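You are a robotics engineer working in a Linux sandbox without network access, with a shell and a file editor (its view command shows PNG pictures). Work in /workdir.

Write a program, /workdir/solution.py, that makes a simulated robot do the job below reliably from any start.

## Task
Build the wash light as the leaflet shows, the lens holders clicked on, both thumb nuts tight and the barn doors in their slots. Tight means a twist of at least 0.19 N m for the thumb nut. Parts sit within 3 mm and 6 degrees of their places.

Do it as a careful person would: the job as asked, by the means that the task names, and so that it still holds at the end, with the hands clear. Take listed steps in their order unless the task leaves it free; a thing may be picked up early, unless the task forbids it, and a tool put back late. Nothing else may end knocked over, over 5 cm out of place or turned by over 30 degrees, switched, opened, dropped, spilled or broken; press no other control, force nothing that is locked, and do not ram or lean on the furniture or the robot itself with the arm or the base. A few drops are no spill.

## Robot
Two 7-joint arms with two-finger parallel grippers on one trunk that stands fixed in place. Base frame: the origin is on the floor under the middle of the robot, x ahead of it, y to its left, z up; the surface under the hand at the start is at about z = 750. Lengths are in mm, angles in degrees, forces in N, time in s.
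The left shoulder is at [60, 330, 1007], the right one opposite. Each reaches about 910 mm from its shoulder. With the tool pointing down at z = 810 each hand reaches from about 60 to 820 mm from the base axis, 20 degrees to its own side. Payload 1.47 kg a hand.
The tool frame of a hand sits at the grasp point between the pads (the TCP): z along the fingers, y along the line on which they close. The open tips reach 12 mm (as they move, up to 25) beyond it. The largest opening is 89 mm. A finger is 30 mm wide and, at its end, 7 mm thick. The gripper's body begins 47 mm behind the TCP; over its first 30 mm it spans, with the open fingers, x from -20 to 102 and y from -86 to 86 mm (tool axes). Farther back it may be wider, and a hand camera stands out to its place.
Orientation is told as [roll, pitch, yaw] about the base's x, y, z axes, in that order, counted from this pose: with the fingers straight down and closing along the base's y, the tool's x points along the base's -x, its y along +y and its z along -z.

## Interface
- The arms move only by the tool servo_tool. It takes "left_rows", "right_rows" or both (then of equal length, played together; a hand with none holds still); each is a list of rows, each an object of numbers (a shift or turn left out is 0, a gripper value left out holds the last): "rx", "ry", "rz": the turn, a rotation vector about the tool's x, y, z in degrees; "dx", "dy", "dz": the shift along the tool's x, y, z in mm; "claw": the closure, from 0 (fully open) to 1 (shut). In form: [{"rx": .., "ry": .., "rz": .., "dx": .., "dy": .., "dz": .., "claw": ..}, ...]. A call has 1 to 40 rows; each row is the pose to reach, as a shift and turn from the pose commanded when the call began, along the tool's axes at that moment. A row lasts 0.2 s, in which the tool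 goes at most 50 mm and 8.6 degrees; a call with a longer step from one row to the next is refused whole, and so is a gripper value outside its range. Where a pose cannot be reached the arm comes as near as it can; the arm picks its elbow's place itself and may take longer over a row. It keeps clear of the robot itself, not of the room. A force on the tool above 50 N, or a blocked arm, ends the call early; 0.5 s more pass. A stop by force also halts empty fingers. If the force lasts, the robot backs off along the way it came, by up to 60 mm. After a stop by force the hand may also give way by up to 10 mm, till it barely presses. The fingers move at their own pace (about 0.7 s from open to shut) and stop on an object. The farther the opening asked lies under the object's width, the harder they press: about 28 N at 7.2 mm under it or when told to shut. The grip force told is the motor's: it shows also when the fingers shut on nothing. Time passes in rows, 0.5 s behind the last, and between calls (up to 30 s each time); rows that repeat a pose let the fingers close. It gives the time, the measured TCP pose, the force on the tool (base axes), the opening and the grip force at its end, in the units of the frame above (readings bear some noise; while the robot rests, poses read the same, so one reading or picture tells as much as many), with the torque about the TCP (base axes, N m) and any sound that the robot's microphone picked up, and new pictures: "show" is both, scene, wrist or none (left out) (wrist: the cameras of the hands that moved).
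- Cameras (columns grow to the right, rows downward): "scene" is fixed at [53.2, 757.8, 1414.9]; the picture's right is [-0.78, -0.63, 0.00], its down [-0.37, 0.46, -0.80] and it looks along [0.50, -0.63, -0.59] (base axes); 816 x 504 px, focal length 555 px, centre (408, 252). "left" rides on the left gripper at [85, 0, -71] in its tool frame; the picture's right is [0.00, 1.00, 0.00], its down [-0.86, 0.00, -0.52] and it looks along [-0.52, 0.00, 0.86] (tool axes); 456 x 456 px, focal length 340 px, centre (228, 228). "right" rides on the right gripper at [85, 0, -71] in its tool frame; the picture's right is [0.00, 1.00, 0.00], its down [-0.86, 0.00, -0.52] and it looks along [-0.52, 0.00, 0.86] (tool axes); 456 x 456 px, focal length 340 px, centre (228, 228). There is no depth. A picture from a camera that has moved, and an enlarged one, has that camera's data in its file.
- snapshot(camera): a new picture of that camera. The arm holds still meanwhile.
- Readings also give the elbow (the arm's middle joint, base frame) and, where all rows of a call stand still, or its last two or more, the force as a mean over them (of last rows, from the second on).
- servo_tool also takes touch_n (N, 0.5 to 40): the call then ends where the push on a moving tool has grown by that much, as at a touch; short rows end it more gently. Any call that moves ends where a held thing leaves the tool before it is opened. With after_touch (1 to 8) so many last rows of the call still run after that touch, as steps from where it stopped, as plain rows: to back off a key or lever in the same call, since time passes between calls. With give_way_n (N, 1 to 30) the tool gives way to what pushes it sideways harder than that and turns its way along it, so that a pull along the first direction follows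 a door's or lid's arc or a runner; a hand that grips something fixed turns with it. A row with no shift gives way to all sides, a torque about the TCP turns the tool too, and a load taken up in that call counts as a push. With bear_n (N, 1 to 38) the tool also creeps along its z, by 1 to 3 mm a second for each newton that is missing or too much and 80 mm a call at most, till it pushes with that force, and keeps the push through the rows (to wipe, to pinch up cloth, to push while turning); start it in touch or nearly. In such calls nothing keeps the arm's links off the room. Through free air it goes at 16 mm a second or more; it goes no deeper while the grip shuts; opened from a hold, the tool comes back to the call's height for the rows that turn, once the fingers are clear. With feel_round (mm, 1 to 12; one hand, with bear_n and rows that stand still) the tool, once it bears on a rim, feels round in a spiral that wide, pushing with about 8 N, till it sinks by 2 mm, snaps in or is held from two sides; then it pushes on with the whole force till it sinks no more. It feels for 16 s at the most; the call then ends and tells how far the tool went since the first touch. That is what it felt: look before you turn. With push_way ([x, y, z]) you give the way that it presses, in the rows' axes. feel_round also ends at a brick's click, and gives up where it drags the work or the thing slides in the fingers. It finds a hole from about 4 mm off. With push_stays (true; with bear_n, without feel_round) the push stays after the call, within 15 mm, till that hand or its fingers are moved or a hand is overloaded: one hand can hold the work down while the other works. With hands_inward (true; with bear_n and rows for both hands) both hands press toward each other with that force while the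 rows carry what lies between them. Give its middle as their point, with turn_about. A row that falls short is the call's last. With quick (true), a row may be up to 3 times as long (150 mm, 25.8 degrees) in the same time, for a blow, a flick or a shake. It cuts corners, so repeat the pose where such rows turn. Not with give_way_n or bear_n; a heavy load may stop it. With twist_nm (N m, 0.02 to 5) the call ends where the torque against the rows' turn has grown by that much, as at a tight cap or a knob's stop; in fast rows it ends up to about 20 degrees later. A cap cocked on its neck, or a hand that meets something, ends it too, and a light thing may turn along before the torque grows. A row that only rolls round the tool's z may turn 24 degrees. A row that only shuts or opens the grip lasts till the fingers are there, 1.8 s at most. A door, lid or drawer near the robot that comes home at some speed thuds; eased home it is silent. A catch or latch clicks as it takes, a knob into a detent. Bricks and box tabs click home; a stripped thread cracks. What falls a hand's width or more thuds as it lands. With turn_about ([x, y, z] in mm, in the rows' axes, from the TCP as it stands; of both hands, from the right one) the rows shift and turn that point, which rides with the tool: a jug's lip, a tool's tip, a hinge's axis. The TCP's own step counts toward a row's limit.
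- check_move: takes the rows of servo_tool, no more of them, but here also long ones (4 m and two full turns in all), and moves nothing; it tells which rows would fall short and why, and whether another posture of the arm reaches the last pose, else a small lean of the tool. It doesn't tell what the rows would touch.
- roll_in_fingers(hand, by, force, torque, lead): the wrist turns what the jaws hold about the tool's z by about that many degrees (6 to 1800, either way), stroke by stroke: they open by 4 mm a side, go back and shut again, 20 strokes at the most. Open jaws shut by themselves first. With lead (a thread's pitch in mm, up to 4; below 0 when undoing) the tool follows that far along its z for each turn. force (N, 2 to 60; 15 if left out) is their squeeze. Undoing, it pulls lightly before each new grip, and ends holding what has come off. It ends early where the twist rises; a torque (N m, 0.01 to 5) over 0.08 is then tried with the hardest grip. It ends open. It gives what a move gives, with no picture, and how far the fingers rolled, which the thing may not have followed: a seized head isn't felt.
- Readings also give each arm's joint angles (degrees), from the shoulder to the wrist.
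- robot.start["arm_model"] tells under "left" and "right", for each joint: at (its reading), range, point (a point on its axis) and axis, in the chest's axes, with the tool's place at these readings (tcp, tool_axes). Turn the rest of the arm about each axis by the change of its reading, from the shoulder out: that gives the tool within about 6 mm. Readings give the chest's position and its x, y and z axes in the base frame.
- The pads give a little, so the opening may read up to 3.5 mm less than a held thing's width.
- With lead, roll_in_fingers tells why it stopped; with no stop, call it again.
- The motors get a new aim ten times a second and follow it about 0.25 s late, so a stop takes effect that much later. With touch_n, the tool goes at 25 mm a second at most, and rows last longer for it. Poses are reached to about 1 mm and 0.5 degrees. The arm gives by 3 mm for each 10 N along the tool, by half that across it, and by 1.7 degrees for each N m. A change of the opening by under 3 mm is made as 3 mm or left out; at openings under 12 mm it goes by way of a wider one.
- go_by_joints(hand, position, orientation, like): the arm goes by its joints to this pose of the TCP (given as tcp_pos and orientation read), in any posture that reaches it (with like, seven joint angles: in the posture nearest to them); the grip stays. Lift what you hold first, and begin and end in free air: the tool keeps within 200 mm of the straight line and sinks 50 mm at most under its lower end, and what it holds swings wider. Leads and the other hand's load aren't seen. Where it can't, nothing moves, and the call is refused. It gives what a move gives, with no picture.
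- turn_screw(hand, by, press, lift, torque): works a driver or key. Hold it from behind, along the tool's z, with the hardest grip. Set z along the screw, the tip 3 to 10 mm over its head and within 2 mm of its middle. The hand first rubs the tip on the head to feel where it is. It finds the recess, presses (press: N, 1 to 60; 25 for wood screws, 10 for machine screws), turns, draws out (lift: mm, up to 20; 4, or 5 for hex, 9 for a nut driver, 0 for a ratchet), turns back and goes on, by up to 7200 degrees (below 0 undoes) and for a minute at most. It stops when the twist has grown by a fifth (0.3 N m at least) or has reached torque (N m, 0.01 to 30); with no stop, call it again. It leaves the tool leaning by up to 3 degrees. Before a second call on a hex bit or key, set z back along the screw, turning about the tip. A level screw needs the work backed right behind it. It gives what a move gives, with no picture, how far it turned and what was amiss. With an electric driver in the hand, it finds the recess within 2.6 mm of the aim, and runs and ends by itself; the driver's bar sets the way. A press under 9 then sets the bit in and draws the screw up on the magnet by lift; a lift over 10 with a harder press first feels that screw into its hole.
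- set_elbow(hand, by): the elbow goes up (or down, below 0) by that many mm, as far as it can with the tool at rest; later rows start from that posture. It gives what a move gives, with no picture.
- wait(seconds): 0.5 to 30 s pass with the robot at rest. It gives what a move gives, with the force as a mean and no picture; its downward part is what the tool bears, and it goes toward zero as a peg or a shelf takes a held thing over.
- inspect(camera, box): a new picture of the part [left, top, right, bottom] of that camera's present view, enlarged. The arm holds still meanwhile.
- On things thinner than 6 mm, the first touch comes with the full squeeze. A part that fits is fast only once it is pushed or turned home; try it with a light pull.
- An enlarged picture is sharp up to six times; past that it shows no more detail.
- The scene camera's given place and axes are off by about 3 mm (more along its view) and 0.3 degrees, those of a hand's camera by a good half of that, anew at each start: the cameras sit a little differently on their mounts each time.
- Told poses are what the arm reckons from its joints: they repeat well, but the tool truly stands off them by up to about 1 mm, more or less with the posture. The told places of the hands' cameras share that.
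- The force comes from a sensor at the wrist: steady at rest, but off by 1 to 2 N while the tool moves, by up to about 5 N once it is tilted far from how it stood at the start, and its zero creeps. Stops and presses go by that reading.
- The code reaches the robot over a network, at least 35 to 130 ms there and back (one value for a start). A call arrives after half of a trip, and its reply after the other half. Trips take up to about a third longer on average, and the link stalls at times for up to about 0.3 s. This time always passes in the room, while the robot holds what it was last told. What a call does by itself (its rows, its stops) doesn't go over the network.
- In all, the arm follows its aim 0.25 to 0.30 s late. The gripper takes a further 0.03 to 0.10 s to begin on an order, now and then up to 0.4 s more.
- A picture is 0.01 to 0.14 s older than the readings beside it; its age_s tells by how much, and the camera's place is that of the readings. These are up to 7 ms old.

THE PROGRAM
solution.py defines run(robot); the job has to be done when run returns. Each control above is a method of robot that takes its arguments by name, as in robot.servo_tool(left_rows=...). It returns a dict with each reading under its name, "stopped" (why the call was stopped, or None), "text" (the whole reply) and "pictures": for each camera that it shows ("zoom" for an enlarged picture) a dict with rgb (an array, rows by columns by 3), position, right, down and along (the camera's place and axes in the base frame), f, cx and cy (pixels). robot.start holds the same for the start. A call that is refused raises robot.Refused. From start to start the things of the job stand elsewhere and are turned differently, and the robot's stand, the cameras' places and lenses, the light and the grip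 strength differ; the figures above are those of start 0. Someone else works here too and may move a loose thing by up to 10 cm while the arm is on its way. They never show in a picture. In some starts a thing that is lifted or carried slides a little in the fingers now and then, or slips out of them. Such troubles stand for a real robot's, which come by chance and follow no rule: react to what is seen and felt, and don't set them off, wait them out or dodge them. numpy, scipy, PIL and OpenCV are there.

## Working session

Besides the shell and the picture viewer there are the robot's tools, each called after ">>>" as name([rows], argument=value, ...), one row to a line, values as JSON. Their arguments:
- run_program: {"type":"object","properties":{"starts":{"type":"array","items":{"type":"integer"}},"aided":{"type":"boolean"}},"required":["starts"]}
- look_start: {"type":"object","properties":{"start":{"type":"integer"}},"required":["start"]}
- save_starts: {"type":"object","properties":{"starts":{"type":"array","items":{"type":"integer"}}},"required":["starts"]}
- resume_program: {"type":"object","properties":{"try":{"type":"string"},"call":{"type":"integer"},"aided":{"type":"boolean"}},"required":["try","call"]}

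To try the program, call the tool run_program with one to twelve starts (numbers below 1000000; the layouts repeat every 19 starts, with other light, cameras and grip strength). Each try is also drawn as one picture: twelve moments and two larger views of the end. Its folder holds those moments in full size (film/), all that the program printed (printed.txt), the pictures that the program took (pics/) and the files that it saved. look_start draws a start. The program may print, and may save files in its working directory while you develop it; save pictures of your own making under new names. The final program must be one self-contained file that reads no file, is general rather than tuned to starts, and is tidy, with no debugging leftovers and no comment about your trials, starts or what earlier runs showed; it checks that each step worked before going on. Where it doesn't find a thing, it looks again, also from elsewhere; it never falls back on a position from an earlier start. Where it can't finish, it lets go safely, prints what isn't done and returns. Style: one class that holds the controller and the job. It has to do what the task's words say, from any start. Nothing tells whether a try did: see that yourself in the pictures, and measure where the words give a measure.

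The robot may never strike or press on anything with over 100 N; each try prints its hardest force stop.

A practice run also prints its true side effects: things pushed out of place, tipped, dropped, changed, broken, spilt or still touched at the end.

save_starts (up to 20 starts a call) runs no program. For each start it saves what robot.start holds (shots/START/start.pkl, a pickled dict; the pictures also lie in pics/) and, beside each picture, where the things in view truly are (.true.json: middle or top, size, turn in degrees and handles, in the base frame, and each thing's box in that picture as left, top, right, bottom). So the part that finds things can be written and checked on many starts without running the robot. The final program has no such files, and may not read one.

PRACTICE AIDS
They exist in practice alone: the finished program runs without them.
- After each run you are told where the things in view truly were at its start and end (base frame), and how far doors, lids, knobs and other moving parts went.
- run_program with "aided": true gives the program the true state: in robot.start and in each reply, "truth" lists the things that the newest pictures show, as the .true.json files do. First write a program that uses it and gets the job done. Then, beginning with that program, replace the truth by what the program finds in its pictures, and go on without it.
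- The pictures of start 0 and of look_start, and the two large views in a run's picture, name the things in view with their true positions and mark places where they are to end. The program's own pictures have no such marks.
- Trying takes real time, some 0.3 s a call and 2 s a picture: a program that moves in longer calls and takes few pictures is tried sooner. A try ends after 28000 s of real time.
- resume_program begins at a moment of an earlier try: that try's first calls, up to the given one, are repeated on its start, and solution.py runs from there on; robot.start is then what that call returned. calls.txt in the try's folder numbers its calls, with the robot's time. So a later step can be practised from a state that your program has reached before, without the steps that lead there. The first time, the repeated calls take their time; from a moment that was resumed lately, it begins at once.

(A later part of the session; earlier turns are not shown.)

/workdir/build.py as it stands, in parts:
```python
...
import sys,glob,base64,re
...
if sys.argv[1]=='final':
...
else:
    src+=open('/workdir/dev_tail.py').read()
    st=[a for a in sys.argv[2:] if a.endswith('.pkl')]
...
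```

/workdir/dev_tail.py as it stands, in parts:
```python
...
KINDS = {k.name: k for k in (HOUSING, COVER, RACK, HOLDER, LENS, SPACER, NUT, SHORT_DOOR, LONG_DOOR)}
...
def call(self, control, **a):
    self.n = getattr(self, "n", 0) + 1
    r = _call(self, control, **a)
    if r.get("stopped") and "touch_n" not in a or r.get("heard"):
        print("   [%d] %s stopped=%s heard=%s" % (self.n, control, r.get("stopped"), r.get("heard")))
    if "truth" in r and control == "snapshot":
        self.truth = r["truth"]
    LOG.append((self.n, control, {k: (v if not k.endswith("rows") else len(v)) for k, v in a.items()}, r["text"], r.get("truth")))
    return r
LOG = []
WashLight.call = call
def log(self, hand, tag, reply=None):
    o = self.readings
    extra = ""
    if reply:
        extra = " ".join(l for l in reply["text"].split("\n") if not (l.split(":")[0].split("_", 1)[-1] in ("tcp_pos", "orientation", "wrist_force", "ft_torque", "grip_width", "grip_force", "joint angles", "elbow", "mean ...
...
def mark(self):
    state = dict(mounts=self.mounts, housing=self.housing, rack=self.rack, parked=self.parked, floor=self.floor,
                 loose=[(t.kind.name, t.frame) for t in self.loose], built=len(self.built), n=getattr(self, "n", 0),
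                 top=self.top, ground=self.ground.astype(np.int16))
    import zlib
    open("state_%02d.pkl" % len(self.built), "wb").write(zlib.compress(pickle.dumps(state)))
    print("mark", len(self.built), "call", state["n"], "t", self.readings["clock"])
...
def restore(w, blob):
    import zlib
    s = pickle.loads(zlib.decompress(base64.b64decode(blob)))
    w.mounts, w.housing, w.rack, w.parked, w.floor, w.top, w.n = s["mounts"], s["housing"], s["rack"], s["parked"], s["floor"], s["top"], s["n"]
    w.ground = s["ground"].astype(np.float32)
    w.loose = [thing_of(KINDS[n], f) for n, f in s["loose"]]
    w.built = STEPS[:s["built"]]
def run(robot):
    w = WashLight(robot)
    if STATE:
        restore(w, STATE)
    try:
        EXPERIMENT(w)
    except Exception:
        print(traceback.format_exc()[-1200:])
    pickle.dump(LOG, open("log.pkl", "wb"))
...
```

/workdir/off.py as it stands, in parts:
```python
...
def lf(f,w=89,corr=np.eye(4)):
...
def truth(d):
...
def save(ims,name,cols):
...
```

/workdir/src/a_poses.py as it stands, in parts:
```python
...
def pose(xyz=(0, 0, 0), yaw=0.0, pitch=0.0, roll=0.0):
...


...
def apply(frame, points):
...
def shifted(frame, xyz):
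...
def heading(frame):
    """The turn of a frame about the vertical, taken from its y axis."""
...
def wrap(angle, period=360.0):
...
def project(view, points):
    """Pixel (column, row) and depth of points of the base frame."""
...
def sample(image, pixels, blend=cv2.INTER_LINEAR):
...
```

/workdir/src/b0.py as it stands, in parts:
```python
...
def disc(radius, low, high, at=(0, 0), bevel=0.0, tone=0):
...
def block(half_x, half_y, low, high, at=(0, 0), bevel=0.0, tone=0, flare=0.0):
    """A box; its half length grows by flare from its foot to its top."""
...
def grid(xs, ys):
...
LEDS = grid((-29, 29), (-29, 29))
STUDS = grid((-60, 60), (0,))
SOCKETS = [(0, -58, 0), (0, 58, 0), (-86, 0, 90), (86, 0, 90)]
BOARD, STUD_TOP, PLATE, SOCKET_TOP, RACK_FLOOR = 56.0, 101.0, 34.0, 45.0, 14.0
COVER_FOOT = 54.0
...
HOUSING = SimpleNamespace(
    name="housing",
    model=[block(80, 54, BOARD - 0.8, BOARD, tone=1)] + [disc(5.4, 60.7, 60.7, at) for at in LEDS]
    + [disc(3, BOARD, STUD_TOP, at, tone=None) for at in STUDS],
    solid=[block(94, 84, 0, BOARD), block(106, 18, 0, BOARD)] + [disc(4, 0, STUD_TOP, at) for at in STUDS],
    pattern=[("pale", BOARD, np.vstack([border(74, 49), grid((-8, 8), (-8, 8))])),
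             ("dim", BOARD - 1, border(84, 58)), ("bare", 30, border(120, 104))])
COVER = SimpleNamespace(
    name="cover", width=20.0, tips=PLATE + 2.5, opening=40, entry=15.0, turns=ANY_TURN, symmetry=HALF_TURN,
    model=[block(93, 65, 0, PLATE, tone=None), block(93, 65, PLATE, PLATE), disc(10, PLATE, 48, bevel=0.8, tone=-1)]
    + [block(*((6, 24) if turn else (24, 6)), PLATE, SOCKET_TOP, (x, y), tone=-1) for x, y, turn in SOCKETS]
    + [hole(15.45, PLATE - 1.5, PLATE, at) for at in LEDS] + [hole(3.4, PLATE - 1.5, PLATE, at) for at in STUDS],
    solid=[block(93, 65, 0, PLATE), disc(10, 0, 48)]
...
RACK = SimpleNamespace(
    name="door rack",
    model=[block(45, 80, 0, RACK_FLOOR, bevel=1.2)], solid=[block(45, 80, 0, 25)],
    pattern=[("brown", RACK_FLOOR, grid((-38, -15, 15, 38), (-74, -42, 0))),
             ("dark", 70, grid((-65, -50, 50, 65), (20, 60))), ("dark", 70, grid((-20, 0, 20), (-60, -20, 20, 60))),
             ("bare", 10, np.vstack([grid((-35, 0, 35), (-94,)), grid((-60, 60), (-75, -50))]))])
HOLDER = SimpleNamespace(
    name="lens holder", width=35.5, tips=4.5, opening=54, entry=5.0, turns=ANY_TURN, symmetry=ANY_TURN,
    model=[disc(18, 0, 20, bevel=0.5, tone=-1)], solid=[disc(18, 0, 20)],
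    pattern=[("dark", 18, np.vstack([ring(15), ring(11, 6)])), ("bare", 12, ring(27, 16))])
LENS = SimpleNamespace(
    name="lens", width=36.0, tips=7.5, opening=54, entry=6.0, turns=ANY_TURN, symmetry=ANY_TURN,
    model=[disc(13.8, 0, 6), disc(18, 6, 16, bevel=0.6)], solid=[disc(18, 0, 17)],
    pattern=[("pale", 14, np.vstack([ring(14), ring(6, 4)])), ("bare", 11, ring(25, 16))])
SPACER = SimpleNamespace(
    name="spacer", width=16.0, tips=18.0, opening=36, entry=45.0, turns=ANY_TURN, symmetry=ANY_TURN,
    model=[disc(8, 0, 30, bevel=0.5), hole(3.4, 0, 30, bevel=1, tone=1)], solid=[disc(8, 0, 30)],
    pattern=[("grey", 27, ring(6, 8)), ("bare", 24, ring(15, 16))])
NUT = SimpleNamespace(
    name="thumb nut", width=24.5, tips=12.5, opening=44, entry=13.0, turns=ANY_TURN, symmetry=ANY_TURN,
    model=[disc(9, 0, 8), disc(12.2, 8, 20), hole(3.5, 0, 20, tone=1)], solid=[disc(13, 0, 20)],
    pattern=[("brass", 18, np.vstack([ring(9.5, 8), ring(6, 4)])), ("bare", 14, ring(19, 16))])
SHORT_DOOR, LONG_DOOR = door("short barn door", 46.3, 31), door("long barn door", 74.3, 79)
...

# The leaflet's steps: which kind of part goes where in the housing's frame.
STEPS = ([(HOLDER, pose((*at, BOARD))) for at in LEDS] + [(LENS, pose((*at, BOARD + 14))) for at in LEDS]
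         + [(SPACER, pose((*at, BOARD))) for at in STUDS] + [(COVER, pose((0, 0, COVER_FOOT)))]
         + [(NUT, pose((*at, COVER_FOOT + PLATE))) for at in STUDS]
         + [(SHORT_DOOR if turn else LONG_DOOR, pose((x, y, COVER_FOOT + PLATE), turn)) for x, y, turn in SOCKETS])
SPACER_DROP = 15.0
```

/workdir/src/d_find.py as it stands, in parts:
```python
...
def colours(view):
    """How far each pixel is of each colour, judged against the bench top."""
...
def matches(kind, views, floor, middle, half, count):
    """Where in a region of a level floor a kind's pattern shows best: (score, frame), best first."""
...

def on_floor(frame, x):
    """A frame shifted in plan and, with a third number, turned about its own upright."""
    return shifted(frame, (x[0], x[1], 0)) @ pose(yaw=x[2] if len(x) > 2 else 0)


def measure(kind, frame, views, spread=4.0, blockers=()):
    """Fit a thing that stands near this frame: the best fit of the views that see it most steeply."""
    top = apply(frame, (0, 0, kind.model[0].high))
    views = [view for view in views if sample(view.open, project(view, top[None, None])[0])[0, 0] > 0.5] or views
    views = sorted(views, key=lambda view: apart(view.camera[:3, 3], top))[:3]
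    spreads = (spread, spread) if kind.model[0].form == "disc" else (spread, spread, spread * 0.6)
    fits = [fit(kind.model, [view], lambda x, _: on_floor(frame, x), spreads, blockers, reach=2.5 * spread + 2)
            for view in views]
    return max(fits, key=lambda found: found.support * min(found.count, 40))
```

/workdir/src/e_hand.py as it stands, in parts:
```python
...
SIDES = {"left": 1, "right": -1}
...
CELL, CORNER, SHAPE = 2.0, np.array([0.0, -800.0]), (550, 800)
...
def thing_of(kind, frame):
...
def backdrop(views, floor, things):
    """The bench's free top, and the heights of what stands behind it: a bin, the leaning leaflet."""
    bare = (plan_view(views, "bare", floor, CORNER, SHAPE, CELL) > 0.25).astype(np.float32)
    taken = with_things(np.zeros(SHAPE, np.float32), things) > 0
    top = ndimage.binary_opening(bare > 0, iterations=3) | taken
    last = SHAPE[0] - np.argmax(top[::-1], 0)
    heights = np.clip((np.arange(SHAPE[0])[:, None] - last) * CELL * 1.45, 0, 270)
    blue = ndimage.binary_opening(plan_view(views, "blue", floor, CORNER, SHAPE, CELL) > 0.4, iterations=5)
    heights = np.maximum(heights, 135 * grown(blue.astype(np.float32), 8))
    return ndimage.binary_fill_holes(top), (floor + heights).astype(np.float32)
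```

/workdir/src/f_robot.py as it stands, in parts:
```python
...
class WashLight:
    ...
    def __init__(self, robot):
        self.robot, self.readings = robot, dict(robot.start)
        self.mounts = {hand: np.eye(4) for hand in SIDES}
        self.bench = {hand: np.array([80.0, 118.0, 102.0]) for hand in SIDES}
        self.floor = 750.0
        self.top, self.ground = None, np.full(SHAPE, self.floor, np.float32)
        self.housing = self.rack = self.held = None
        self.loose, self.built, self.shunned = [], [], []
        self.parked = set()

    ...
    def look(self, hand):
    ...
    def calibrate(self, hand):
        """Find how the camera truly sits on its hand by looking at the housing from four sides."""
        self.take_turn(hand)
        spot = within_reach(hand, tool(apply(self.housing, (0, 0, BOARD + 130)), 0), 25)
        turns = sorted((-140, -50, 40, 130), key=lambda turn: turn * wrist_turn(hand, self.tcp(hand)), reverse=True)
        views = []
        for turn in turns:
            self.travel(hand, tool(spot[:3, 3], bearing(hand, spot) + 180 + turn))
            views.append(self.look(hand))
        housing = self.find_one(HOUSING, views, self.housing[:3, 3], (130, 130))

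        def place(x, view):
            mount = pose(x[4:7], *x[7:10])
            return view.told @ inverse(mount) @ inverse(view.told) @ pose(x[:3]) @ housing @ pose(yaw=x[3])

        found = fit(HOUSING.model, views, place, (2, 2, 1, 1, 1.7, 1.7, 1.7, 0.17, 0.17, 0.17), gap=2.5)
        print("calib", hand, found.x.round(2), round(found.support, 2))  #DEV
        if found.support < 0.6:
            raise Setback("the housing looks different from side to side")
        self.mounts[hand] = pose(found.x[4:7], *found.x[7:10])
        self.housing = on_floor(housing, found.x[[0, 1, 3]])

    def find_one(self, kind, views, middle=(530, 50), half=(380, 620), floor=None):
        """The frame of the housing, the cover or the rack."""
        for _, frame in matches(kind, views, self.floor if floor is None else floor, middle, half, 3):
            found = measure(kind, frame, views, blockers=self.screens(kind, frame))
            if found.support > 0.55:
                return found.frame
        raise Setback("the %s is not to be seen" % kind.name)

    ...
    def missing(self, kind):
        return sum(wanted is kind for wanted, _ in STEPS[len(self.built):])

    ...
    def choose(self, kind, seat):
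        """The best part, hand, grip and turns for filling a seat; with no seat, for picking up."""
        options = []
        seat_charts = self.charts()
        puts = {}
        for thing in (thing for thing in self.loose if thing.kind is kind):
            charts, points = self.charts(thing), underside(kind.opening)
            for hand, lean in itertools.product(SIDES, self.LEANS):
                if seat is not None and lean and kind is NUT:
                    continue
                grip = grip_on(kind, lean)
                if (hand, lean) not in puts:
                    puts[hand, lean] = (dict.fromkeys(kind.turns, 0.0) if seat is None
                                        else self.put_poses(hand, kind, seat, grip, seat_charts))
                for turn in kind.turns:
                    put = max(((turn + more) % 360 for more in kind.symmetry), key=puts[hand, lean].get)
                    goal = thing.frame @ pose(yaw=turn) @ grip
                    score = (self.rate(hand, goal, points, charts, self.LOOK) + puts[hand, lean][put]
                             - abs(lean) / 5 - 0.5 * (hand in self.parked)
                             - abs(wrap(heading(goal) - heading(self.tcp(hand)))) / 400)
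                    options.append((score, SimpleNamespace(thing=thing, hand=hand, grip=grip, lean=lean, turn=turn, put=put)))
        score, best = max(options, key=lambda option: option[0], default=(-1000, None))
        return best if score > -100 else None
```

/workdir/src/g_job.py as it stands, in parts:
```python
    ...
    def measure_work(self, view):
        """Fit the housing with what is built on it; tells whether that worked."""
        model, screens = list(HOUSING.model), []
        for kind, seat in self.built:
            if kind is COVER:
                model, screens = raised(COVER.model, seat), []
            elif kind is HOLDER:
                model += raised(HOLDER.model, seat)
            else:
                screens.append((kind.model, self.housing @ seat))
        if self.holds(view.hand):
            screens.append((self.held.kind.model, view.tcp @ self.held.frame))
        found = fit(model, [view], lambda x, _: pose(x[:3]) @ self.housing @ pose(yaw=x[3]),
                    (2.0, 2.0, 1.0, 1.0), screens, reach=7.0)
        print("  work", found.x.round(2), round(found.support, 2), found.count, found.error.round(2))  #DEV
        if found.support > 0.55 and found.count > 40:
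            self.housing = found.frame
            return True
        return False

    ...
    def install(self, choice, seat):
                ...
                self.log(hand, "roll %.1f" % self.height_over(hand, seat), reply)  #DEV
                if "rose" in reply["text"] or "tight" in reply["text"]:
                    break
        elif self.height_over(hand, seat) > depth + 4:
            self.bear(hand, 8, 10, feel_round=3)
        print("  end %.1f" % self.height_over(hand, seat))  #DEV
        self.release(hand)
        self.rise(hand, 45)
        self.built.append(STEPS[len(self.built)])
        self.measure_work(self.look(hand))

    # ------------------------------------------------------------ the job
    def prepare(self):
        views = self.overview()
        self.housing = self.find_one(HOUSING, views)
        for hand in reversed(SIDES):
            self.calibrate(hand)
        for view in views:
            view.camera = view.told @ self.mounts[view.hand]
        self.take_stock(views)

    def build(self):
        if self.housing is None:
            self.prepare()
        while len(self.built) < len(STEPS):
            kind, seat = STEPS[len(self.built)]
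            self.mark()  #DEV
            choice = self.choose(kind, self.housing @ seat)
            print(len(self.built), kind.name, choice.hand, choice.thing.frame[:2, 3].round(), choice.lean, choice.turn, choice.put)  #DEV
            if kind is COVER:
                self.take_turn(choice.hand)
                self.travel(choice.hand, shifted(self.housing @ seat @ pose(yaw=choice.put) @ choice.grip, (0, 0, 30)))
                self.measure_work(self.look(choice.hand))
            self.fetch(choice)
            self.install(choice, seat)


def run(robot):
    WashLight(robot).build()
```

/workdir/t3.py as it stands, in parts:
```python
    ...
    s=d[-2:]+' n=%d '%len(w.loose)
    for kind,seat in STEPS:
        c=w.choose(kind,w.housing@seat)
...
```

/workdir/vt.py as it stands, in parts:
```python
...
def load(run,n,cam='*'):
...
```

View /workdir/pics/a.png

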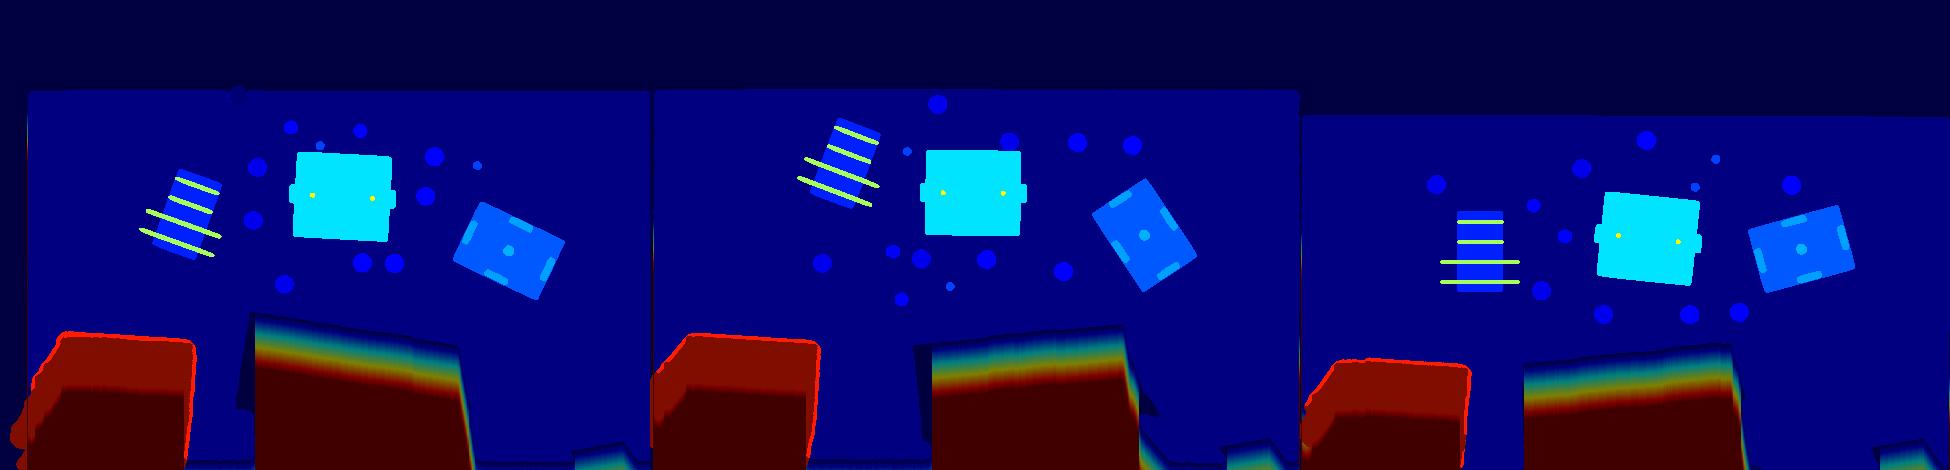

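```bash
cd /workdir && cat > t4.py <<'E'
exec(open('off.py').read())
ims=[]
for d in sorted(glob.glob('runs/00[89]_*')):
    V=[lf(f) for f in sorted(glob.glob(d+'/pics/*.png')) if 'scene' not in f];T=truth(d)
    w=WashLight(SimpleNamespace(start=pickle.load(open('shots/0/start.pkl','rb'))))
    H=w.find_one(HOUSING,V);h=[t for t in T if 'housing' in t['name']][0]
    if abs(wrap(heading(H)-h['yaw']))>90:H=H@pose(yaw=180)
    best=np.zeros((70,220))
    for v in V:
        f=measure(HOUSING,H,[v])
        if f.support<.7 or f.count<100:continue
        P=np.stack(np.meshgrid(np.arange(-70,71,10.),np.arange(-110,110.),np.arange(70,0,-1.),indexing='ij'),-1)
        px=project(v,apply(f.frame,P))[0].reshape(15,-1,2)
        best=np.maximum(best,(sample(colours(v)['bare'],px)*sample(v.open,px)).mean(0).reshape(220,70).T)
    ims.append(cv2.resize(np.dstack([best*255]*3).astype(np.uint8),None,fx=2,fy=2,interpolation=0))
    ims[-1][::20,::20]=(255,0,0)
save(ims,'a',4)
E
python3 t4.py
```

```text
(no output)
```

View /workdir/pics/a.png

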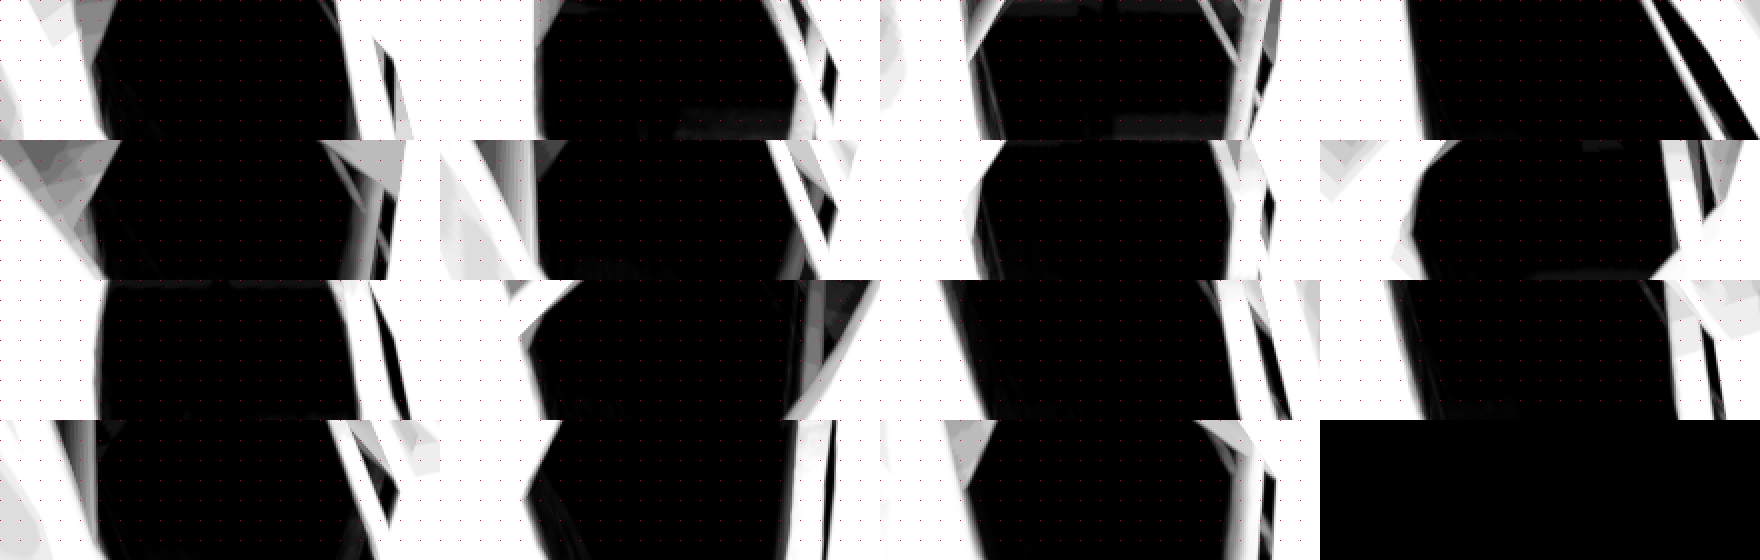

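```bash
cd /workdir && python3 - <<'E'
s=open('src/b0.py').read()
s=s.replace("solid=[block(94, 84, 0, BOARD), block(106, 18, 0, BOARD)]\n","XX")
s=s.replace("solid=[block(94, 84, 0, BOARD), block(106, 18, 0, BOARD)] + [disc(4, 0, STUD_TOP, at) for at in STUDS],",
"solid=[block(87, 66, 0, BOARD), block(94, 42, 0, 43, (0, 42)), block(105, 18, 0, 48)]\n    + [disc(4, 0, STUD_TOP, at) for at in STUDS],")
s=s.replace('''# The leaflet's steps''','''YOKE = np.c_[grid(range(-60, 61, 10), (83,)), [32.0] * 13]

# The leaflet's steps''')
a=s.index('STEPS = (');b=s.index('SPACER_DROP')
s=s[:a]+'''STEPS = [[(HOLDER, pose((*at, BOARD))) for at in LEDS],
         [(LENS, pose((*at, BOARD + 14))) for at in LEDS],
         [(SPACER, pose((*at, BOARD))) for at in STUDS],
         [(COVER, pose((0, 0, COVER_FOOT)))],
         [(NUT, pose((*at, COVER_FOOT + PLATE))) for at in STUDS],
         [(SHORT_DOOR if turn else LONG_DOOR, pose((x, y, COVER_FOOT + PLATE), turn)) for x, y, turn in SOCKETS]]
'''+s[b:]
open('src/b0.py','w').write(s)
s=open('src/e_hand.py').read()
s=s.replace('''    last = SHAPE[0] - np.argmax(top[::-1], 0)
    heights = np.clip((np.arange(SHAPE[0])[:, None] - last) * CELL * 1.45, 0, 270)
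''','''    top, rows = ndimage.binary_fill_holes(top), np.arange(SHAPE[0])[:, None]
    foot = np.maximum.accumulate(rows * top)
    heights = np.clip((rows - foot) * CELL * 1.45, 0, 270) * (foot > 0)
''').replace("return ndimage.binary_fill_holes(top), (floor","return top, (floor")
s=s.replace('''    top = ndimage.binary_opening(bare > 0, iterations=3) | taken
''','''    top = ndimage.binary_opening(bare > 0, iterations=3) | taken
''')
open('src/e_hand.py','w').write(s)
s=open('src/d_find.py').read()
s+='''

def with_yoke(frame, views):
    """The housing's frame, turned so that its y axis points to the yoke."""
    def seen_through(side):
        pixels = [(view, project(view, apply(side, YOKE)[None])[0]) for view in views]
        return max(np.mean(sample(colours(view)["bare"] * view.open, at)) for view, at in pixels)

    return min((frame, frame @ pose(yaw=180)), key=seen_through)
'''
open('src/d_find.py','w').write(s)
s=open('src/f_robot.py').read()
s=s.replace("self.loose, self.built, self.shunned = [], [], []","self.loose, self.built, self.shunned = [], [], []\n        self.steps = [list(step) for step in STEPS]")
s=s.replace("return sum(wanted is kind for wanted, _ in STEPS[len(self.built):])","return sum(wanted is kind for step in self.steps for wanted, _ in step)")
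s=s.replace("self.housing = on_floor(housing, found.x[[0, 1, 3]])","self.housing = on_floor(housing, found.x[[0, 1, 3]])\n        return views")
s=s.replace('''                    options.append((score, SimpleNamespace(thing=thing, hand=hand, grip=grip, lean=lean, turn=turn, put=put)))
        score, best = max(options, key=lambda option: option[0], default=(-1000, None))
        return best if score > -100 else None
''','''                    if score > -100:
                        options.append(SimpleNamespace(score=score, thing=thing, hand=hand, grip=grip, lean=lean,
                                                       turn=turn, put=put))
        return max(options, key=lambda option: option.score, default=None)
''')
open('src/f_robot.py','w').write(s)
s=open('src/g_job.py').read()
s=s.replace('''        for hand in reversed(SIDES):
            self.calibrate(hand)
        for view in views:
            view.camera = view.told @ self.mounts[view.hand]
''','''        close = [view for hand in reversed(SIDES) for view in self.calibrate(hand)]
        for view in views + close:
            view.camera = view.told @ self.mounts[view.hand]
        self.housing = with_yoke(self.housing, close)
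''')
s=s.replace("        self.built.append(STEPS[len(self.built)])\n        self.measure_work(self.look(hand))\n","")
s=s.replace('''        while len(self.built) < len(STEPS):
            kind, seat = STEPS[len(self.built)]
            self.mark()  #DEV
            choice = self.choose(kind, self.housing @ seat)
''','''        while any(self.steps):
            step = next(step for step in self.steps if step)
            self.mark()  #DEV
            choices = [self.choose(kind, self.housing @ seat) for kind, seat in step]
            index = min(range(len(step)), key=lambda i: choices[i].score if choices[i] else 100)
            (kind, seat), choice = step[index], choices[index]
''')
s=s.replace('''            self.install(choice, seat)
''','''            self.install(choice, seat)
            self.built.append(step.pop(index))
            self.measure_work(self.look(choice.hand))
''')
open('src/g_job.py','w').write(s)
s=open('dev_tail.py').read()
s=s.replace("built=len(self.built), n=","built=[(k.name, f) for k, f in self.built], steps=[[(k.name, f) for k, f in st] for st in self.steps], n=")
s=s.replace('''w.built = STEPS[:s["built"]]''','''w.built = [(KINDS[n], f) for n, f in s["built"]]
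    w.steps = [[(KINDS[n], f) for n, f in st] for st in s["steps"]]''')
open('dev_tail.py','w').write(s)
s=open('t3.py').read()
s=s.replace("w.find_one(HOUSING,V)","with_yoke(w.find_one(HOUSING,V),V)").replace("in STEPS:","in sum(STEPS,[]):")
open('t3.py','w').write(s)
E
python3 t3.py; python3 build.py dev
```

```text
19 n=17  l r l l l r l l l r l l l r r r r 4.6
24 n=17  r r r8 l24 r r r r r r l24 r RELAY r8 r NONE r r-16 4.4
30 n=17  l r l l l r r r8 l-8 l l RELAY l r r8 r l32 r 4.2
20 n=16  r r r l l l r8 NONE l r l l r r r r r 4.0
21 n=17  l l l l l l r r8 l24 l24 l RELAY r RELAY r24 r r24 r16 r 4.4
22 n=17  l l l l r l r r8 l r l l r r r8 l8 r 4.4
23 n=17  r l r r l l l l l l l l l r r8 r l8 4.5
25 n=17  r l l l r l l l l l l8 r l r16 r r l16 4.3
26 n=17  l l l r l l l r l l l l l l16 r8 l r 4.2
27 n=17  r r r l r l r r r l l r r r r r r 4.4
28 n=17  r r r l l r r r r r l l r r r r r 4.4
29 n=17  r l r r l l l r l l l l l r r r r 4.3
31 n=17  l l l l l r r r l8 l16 l r RELAY r8 r r l r 4.7
32 n=17  r r r l l r r r r r l r l r r l r 4.4
33 n=17  l l l8 l16 l l32 r8 l24 l l l l RELAY l8 r8 r32 l32 r 4.1
1113 lines
```

>>> run_program(starts=[19,27], aided=true)

```text
start 19: the program ran to its end; ended at 76 s after 34 calls; force stops 0; side effects: none; picture: runs/010_start19/film.png
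truly, at the start (base frame, mm): wash light housing middle [483.0, 92.0, 800.0], turned -85.0 degrees; frosted lens middle [355.0, 81.0, 758.0], turned -22.0 degrees; frosted lens middle [397.0, -218.0, 758.0], turned 162.0 degrees; frosted lens middle [670.0, 52.0, 758.0], turned 176.0 degrees; frosted lens middle [454.0, -59.0, 758.0], turned -159.0 degrees; front cover middle [601.0, 320.0, 774.0], turned 94.0 degrees; cover spacer middle [429.0, -125.0, 765.0], turned -96.0 degrees; cover spacer middle [376.0, -158.0, 765.0], turned -136.0 degrees; long barn door middle [685.0, -187.0, 800.0], turned -68.0 degrees; long barn door middle [648.0, -202.0, 800.0], turned -68.0 degrees; short barn door middle [610.0, -217.0, 800.0], turned -68.0 degrees; short barn door middle [573.0, -232.0, 800.0], turned -68.0 degrees; lens holder middle [719.0, 335.0, 760.0], turned -72.0 degrees; lens holder middle [499.0, 466.0, 760.0], turned -122.0 degrees; lens holder middle [394.0, 269.0, 760.0], turned 105.0 degrees; lens holder middle [383.0, 430.0, 760.0], turned -67.0 degrees
truly, at the end (base frame, mm): wash light housing middle [483.0, 92.0, 800.0], turned -85.0 degrees; frosted lens middle [355.0, 81.0, 758.0], turned -22.0 degrees; frosted lens middle [397.0, -218.0, 758.0], turned 162.0 degrees; frosted lens middle [670.0, 52.0, 758.0], turned 176.0 degrees; frosted lens middle [454.0, -59.0, 758.0], turned -159.0 degrees; front cover middle [601.0, 320.0, 774.0], turned 94.0 degrees; cover spacer middle [429.0, -125.0, 765.0], turned -96.0 degrees; cover spacer middle [376.0, -158.0, 765.0], turned -136.0 degrees; long barn door middle [685.0, -187.0, 800.0], turned -68.0 degrees; long barn door middle [648.0, -202.0, 800.0], turned -68.0 degrees; short barn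 door middle [610.0, -217.0, 800.0], turned -68.0 degrees; short barn door middle [573.0, -232.0, 800.0], turned -68.0 degrees; lens holder middle [719.0, 335.0, 760.0], turned -72.0 degrees; lens holder middle [499.0, 466.0, 760.0], turned -122.0 degrees; lens holder middle [394.0, 269.0, 760.0], turned 105.0 degrees; lens holder middle [383.0, 430.0, 760.0], turned -67.0 degrees
Traceback (most recent call last):
  File "solution.py", line 1107, in run
    EXPERIMENT(w)
    ~~~~~~~~~~^^^
  File "solution.py", line 1112, in EXPERIMENT
    w.build()
    ~~~~~~~^^
  File "solution.py", line 1042, in build
    self.prepare()
    ~~~~~~~~~~~~^^
  File "solution.py", line 1034, in prepare
    close = [view for hand in reversed(SIDES) for view in self.calibrate(hand)]
                                                          ~~~~~~~~~~~~~~^^^^^^
  File "solution.py", line 777, in calibrate
    housing = self.find_one(HOUSING, views, self.housing[:3, 3], (130, 130))
  File "solution.py", line 797, in find_one
    raise Setback("the %s is not to be seen" % kind.name)
<run_path>.Setback: the housing is not to be seen

start 27: the program ran to its end; ended at 76 s after 34 calls; force stops 0; side effects: none; picture: runs/010_start27/film.png
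truly, at the start (base frame, mm): wash light housing middle [565.0, -62.0, 800.0], turned 90.0 degrees; frosted lens middle [442.0, -364.0, 758.0], turned -148.0 degrees; frosted lens middle [459.0, -206.0, 758.0], turned -101.0 degrees; frosted lens middle [309.0, 110.0, 758.0], turned -156.0 degrees; frosted lens middle [372.0, -121.0, 758.0], turned 176.0 degrees; front cover middle [592.0, 280.0, 774.0], turned 104.0 degrees; cover spacer middle [328.0, -28.0, 765.0], turned -44.0 degrees; cover spacer middle [409.0, -52.0, 765.0], turned -5.0 degrees; long barn door middle [639.0, -291.0, 800.0], turned -89.0 degrees; long barn door middle [599.0, -292.0, 800.0], turned -89.0 degrees; short barn door middle [557.0, -292.0, 800.0], turned -89.0 degrees; short barn door middle [517.0, -293.0, 800.0], turned -89.0 degrees; lens holder middle [269.0, 242.0, 760.0], turned -45.0 degrees; lens holder middle [439.0, 273.0, 760.0], turned -90.0 degrees; lens holder middle [563.0, 98.0, 760.0], turned -70.0 degrees; lens holder middle [425.0, 147.0, 760.0], turned 28.0 degrees
truly, at the end (base frame, mm): wash light housing middle [565.0, -62.0, 800.0], turned 90.0 degrees; frosted lens middle [442.0, -364.0, 758.0], turned -148.0 degrees; frosted lens middle [309.0, 110.0, 758.0], turned -156.0 degrees; frosted lens middle [372.0, -121.0, 758.0], turned 176.0 degrees; front cover middle [592.0, 280.0, 774.0], turned 104.0 degrees; cover spacer middle [328.0, -28.0, 765.0], turned -44.0 degrees; cover spacer middle [409.0, -52.0, 765.0], turned -5.0 degrees; long barn door middle [639.0, -291.0, 800.0], turned -89.0 degrees; long barn door middle [599.0, -292.0, 800.0], turned -89.0 degrees; short barn door middle [557.0, -292.0, 800.0], turned -89.0 degrees; short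 barn door middle [517.0, -293.0, 800.0], turned -89.0 degrees; lens holder middle [269.0, 242.0, 760.0], turned -45.0 degrees; lens holder middle [439.0, 273.0, 760.0], turned -90.0 degrees; lens holder middle [563.0, 98.0, 760.0], turned -70.0 degrees; lens holder middle [425.0, 147.0, 760.0], turned 28.0 degrees; thumb nut middle [279.0, 1.0, 760.0], turned 178.0 degrees
Traceback (most recent call last):
  File "solution.py", line 1107, in run
    EXPERIMENT(w)
    ~~~~~~~~~~^^^
  File "solution.py", line 1112, in EXPERIMENT
    w.build()
    ~~~~~~~^^
  File "solution.py", line 1042, in build
    self.prepare()
    ~~~~~~~~~~~~^^
  File "solution.py", line 1034, in prepare
    close = [view for hand in reversed(SIDES) for view in self.calibrate(hand)]
                                                          ~~~~~~~~~~~~~~^^^^^^
  File "solution.py", line 777, in calibrate
    housing = self.find_one(HOUSING, views, self.housing[:3, 3], (130, 130))
  File "solution.py", line 797, in find_one
    raise Setback("the %s is not to be seen" % kind.name)
<run_path>.Setback: the housing is not to be seen
```

```bash
cd /workdir && cat > t4.py <<'E'
exec(open('off.py').read())
d='runs/010_start19'
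fs=[f for f in sorted(glob.glob(d+'/pics/*.png')) if 'scene' not in f and '000' not in f];print(len(fs))
V=[lf(f) for f in fs[-4:]]
M=matches(HOUSING,V,750,(474,92),(130,130),3)
for sc,f in M:
    print(sc,f[:2,3],heading(f),[(round(r.support,2),r.count,r.x) for r in [measure(HOUSING,f,[v]) for v in V]])
save([v.rgb for v in V],'a',4)
E
python3 t4.py
```

```text
14
0.8063214421272278 [473.  91.] 95.0 [(0.51, 225, array([0.26, 2.36, 0.29])), (0.49, 215, array([ 0.84, -3.31,  0.32])), (0.49, 216, array([-2.28, -1.8 ,  0.32])), (0.47, 207, array([-2.77,  1.18,  0.31]))]
```

View /workdir/pics/a.png

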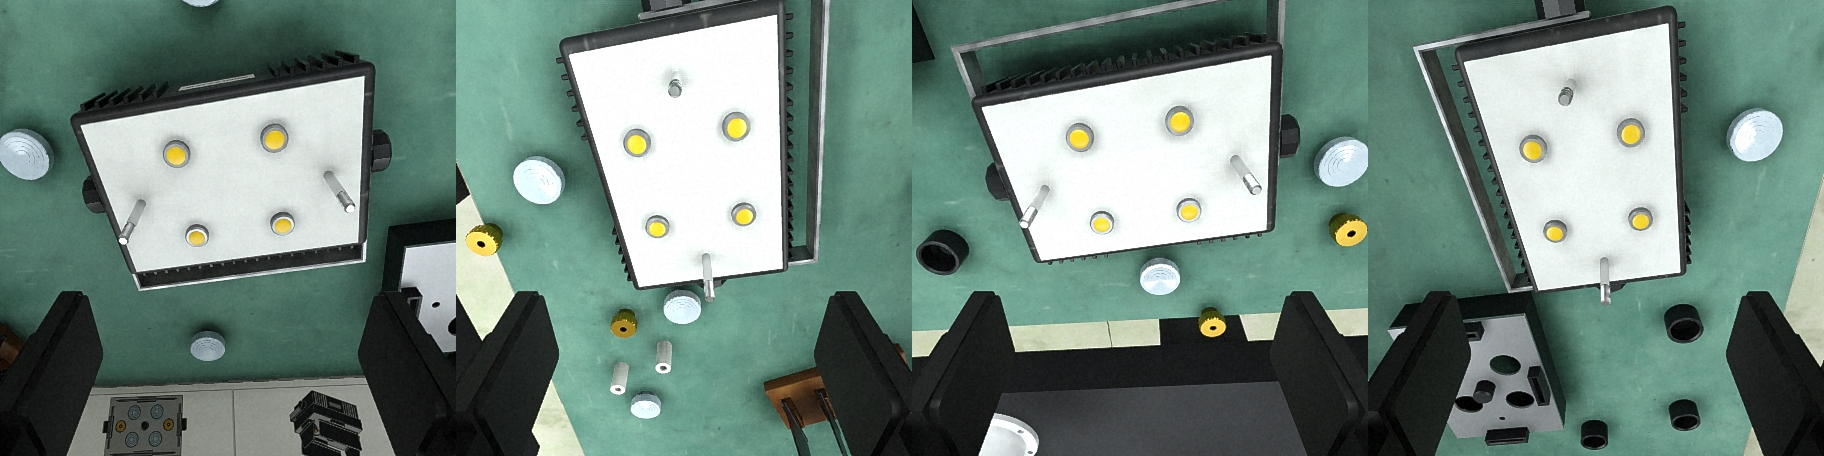

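```bash
cd /workdir && python3 - <<'E'
s=open('src/d_find.py').read()
a=s.index('def on_floor');b=s.index('def measure(')
s=s[:a]+'''def nudged(frame, x):
    """A frame shifted by two or three numbers and, with a fourth, turned about its own upright."""
    x = np.r_[x, 0, 0]
    return shifted(frame, x[:3]) @ pose(yaw=x[3])


'''+s[b:]
s=s.replace("(spread, spread, spread * 0.6)","(spread, spread, 1.5, spread * 0.6)").replace("on_floor(frame, x)","nudged(frame, x)")
open('src/d_find.py','w').write(s)
s=open('src/f_robot.py').read()
s=s.replace("pose(x[:3]) @ housing @ pose(yaw=x[3])","nudged(housing, x[:4])").replace("on_floor(housing, found.x[[0, 1, 3]])","nudged(housing, found.x[:4])")
s=s.replace('''                return found.frame
        raise''','''                return shifted(found.frame, (0, 0, -found.x[2]))
        raise''')
s=s.replace("(2, 2, 1, 1, 1.7, 1.7, 1.7, 0.17, 0.17, 0.17), gap=2.5)","(3, 3, 1, 1, 1.7, 1.7, 1.7, 0.17, 0.17, 0.17), gap=2.5)")
open('src/f_robot.py','w').write(s)
s=open('src/g_job.py').read()
s=s.replace("pose(x[:3]) @ self.housing @ pose(yaw=x[3])","nudged(self.housing, x)")
open('src/g_job.py','w').write(s)
s=open('dev_tail.py').read()
s=s.replace('''    LOG.append((self.n, control, {k: (v if not k.endswith("rows") else len(v)) for k, v in a.items()}, r["text"], r.get("truth")))
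''','''    LOG.append((self.n, control, a, slim(r)))
''')
s=s.replace('''LOG = []
''','''LOG = []
def slim(r):
    r = dict(r)
    r["pictures"] = {c: {k: v for k, v in p.items() if k != "rgb"} for c, p in (r.get("pictures") or {}).items()}
    return r
''')
s=s.replace('''    w = WashLight(robot)
''','''    w = WashLight(robot)
    LOG.append((0, "start", STATE, slim(robot.start)))
''')
open('dev_tail.py','w').write(s)
E
cat >> off.py <<'E'
class Replay:
    """feeds a logged run back to the program"""
    Refused=ValueError
    def __init__(s,d):
        s.d=glob.glob('/workdir/runs/'+d+'*')[0];s.log=pickle.load(open(s.d+'/log.pkl','rb'));s.i=0
        s.files=[f for f in sorted(glob.glob(s.d+'/pics/*.png')) if '/000_' not in f];s.k=0;s.start=s.log[0][3]
        n=sum(len(l[3]['pictures']) for l in s.log[1:]);s.files=s.files[len(s.files)-n:];s.pic={}
        for l in s.log[1:]:
            for c in l[3]['pictures']:s.pic[l[0]]=s.files[s.k];s.k+=1
    def reply(s,l):
        r=dict(l[3]);r['pictures']={c:dict(p,rgb=np.array(Image.open(s.pic[l[0]]).convert('RGB'))) for c,p in r['pictures'].items()};return r
    def at(s,n):return next(l for l in s.log if l[0]==n)
    def __getattr__(s,name):
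        def f(**a):
            s.i+=1
            if s.i>=len(s.log) or s.log[s.i][1]!=name:raise SystemExit('replay ends at %d (%s)'%(s.i,name))
            return s.reply(s.log[s.i])
        return f
    def view(s,n,w):
        l=s.at(n);r=s.reply(l);w.readings.update(r);h=l[2]['camera'];v=w.view(h,next(iter(r['pictures'].values())));v.rgb=next(iter(r['pictures'].values()))['rgb'];return v
    def world(s,k):
        import zlib
        w=WashLight(s);t=pickle.loads(zlib.decompress(open(s.d+'/state_%02d.pkl'%k,'rb').read()));K={k.name:k for k in(HOUSING,COVER,RACK,HOLDER,LENS,SPACER,NUT,SHORT_DOOR,LONG_DOOR)}
        w.mounts,w.housing,w.rack,w.top,w.ground=t['mounts'],t['housing'],t['rack'],t['top'],t['ground'].astype(np.float32)
        w.loose=[thing_of(K[n],f) for n,f in t['loose']];w.built=[(K[n],f) for n,f in t['built']];w.steps=[[(K[n],f) for n,f in st] for st in t['steps']];return w
E
python3 t3.py | cut -c1-8 | tr '\n' ' '; python3 build.py dev
```

```text
19 n=17  24 n=17  30 n=17  20 n=16  21 n=17  22 n=17  23 n=17  25 n=17  26 n=17  27 n=17  28 n=17  29 n=17  31 n=17  32 n=17  33 n=17  1119 lines
```

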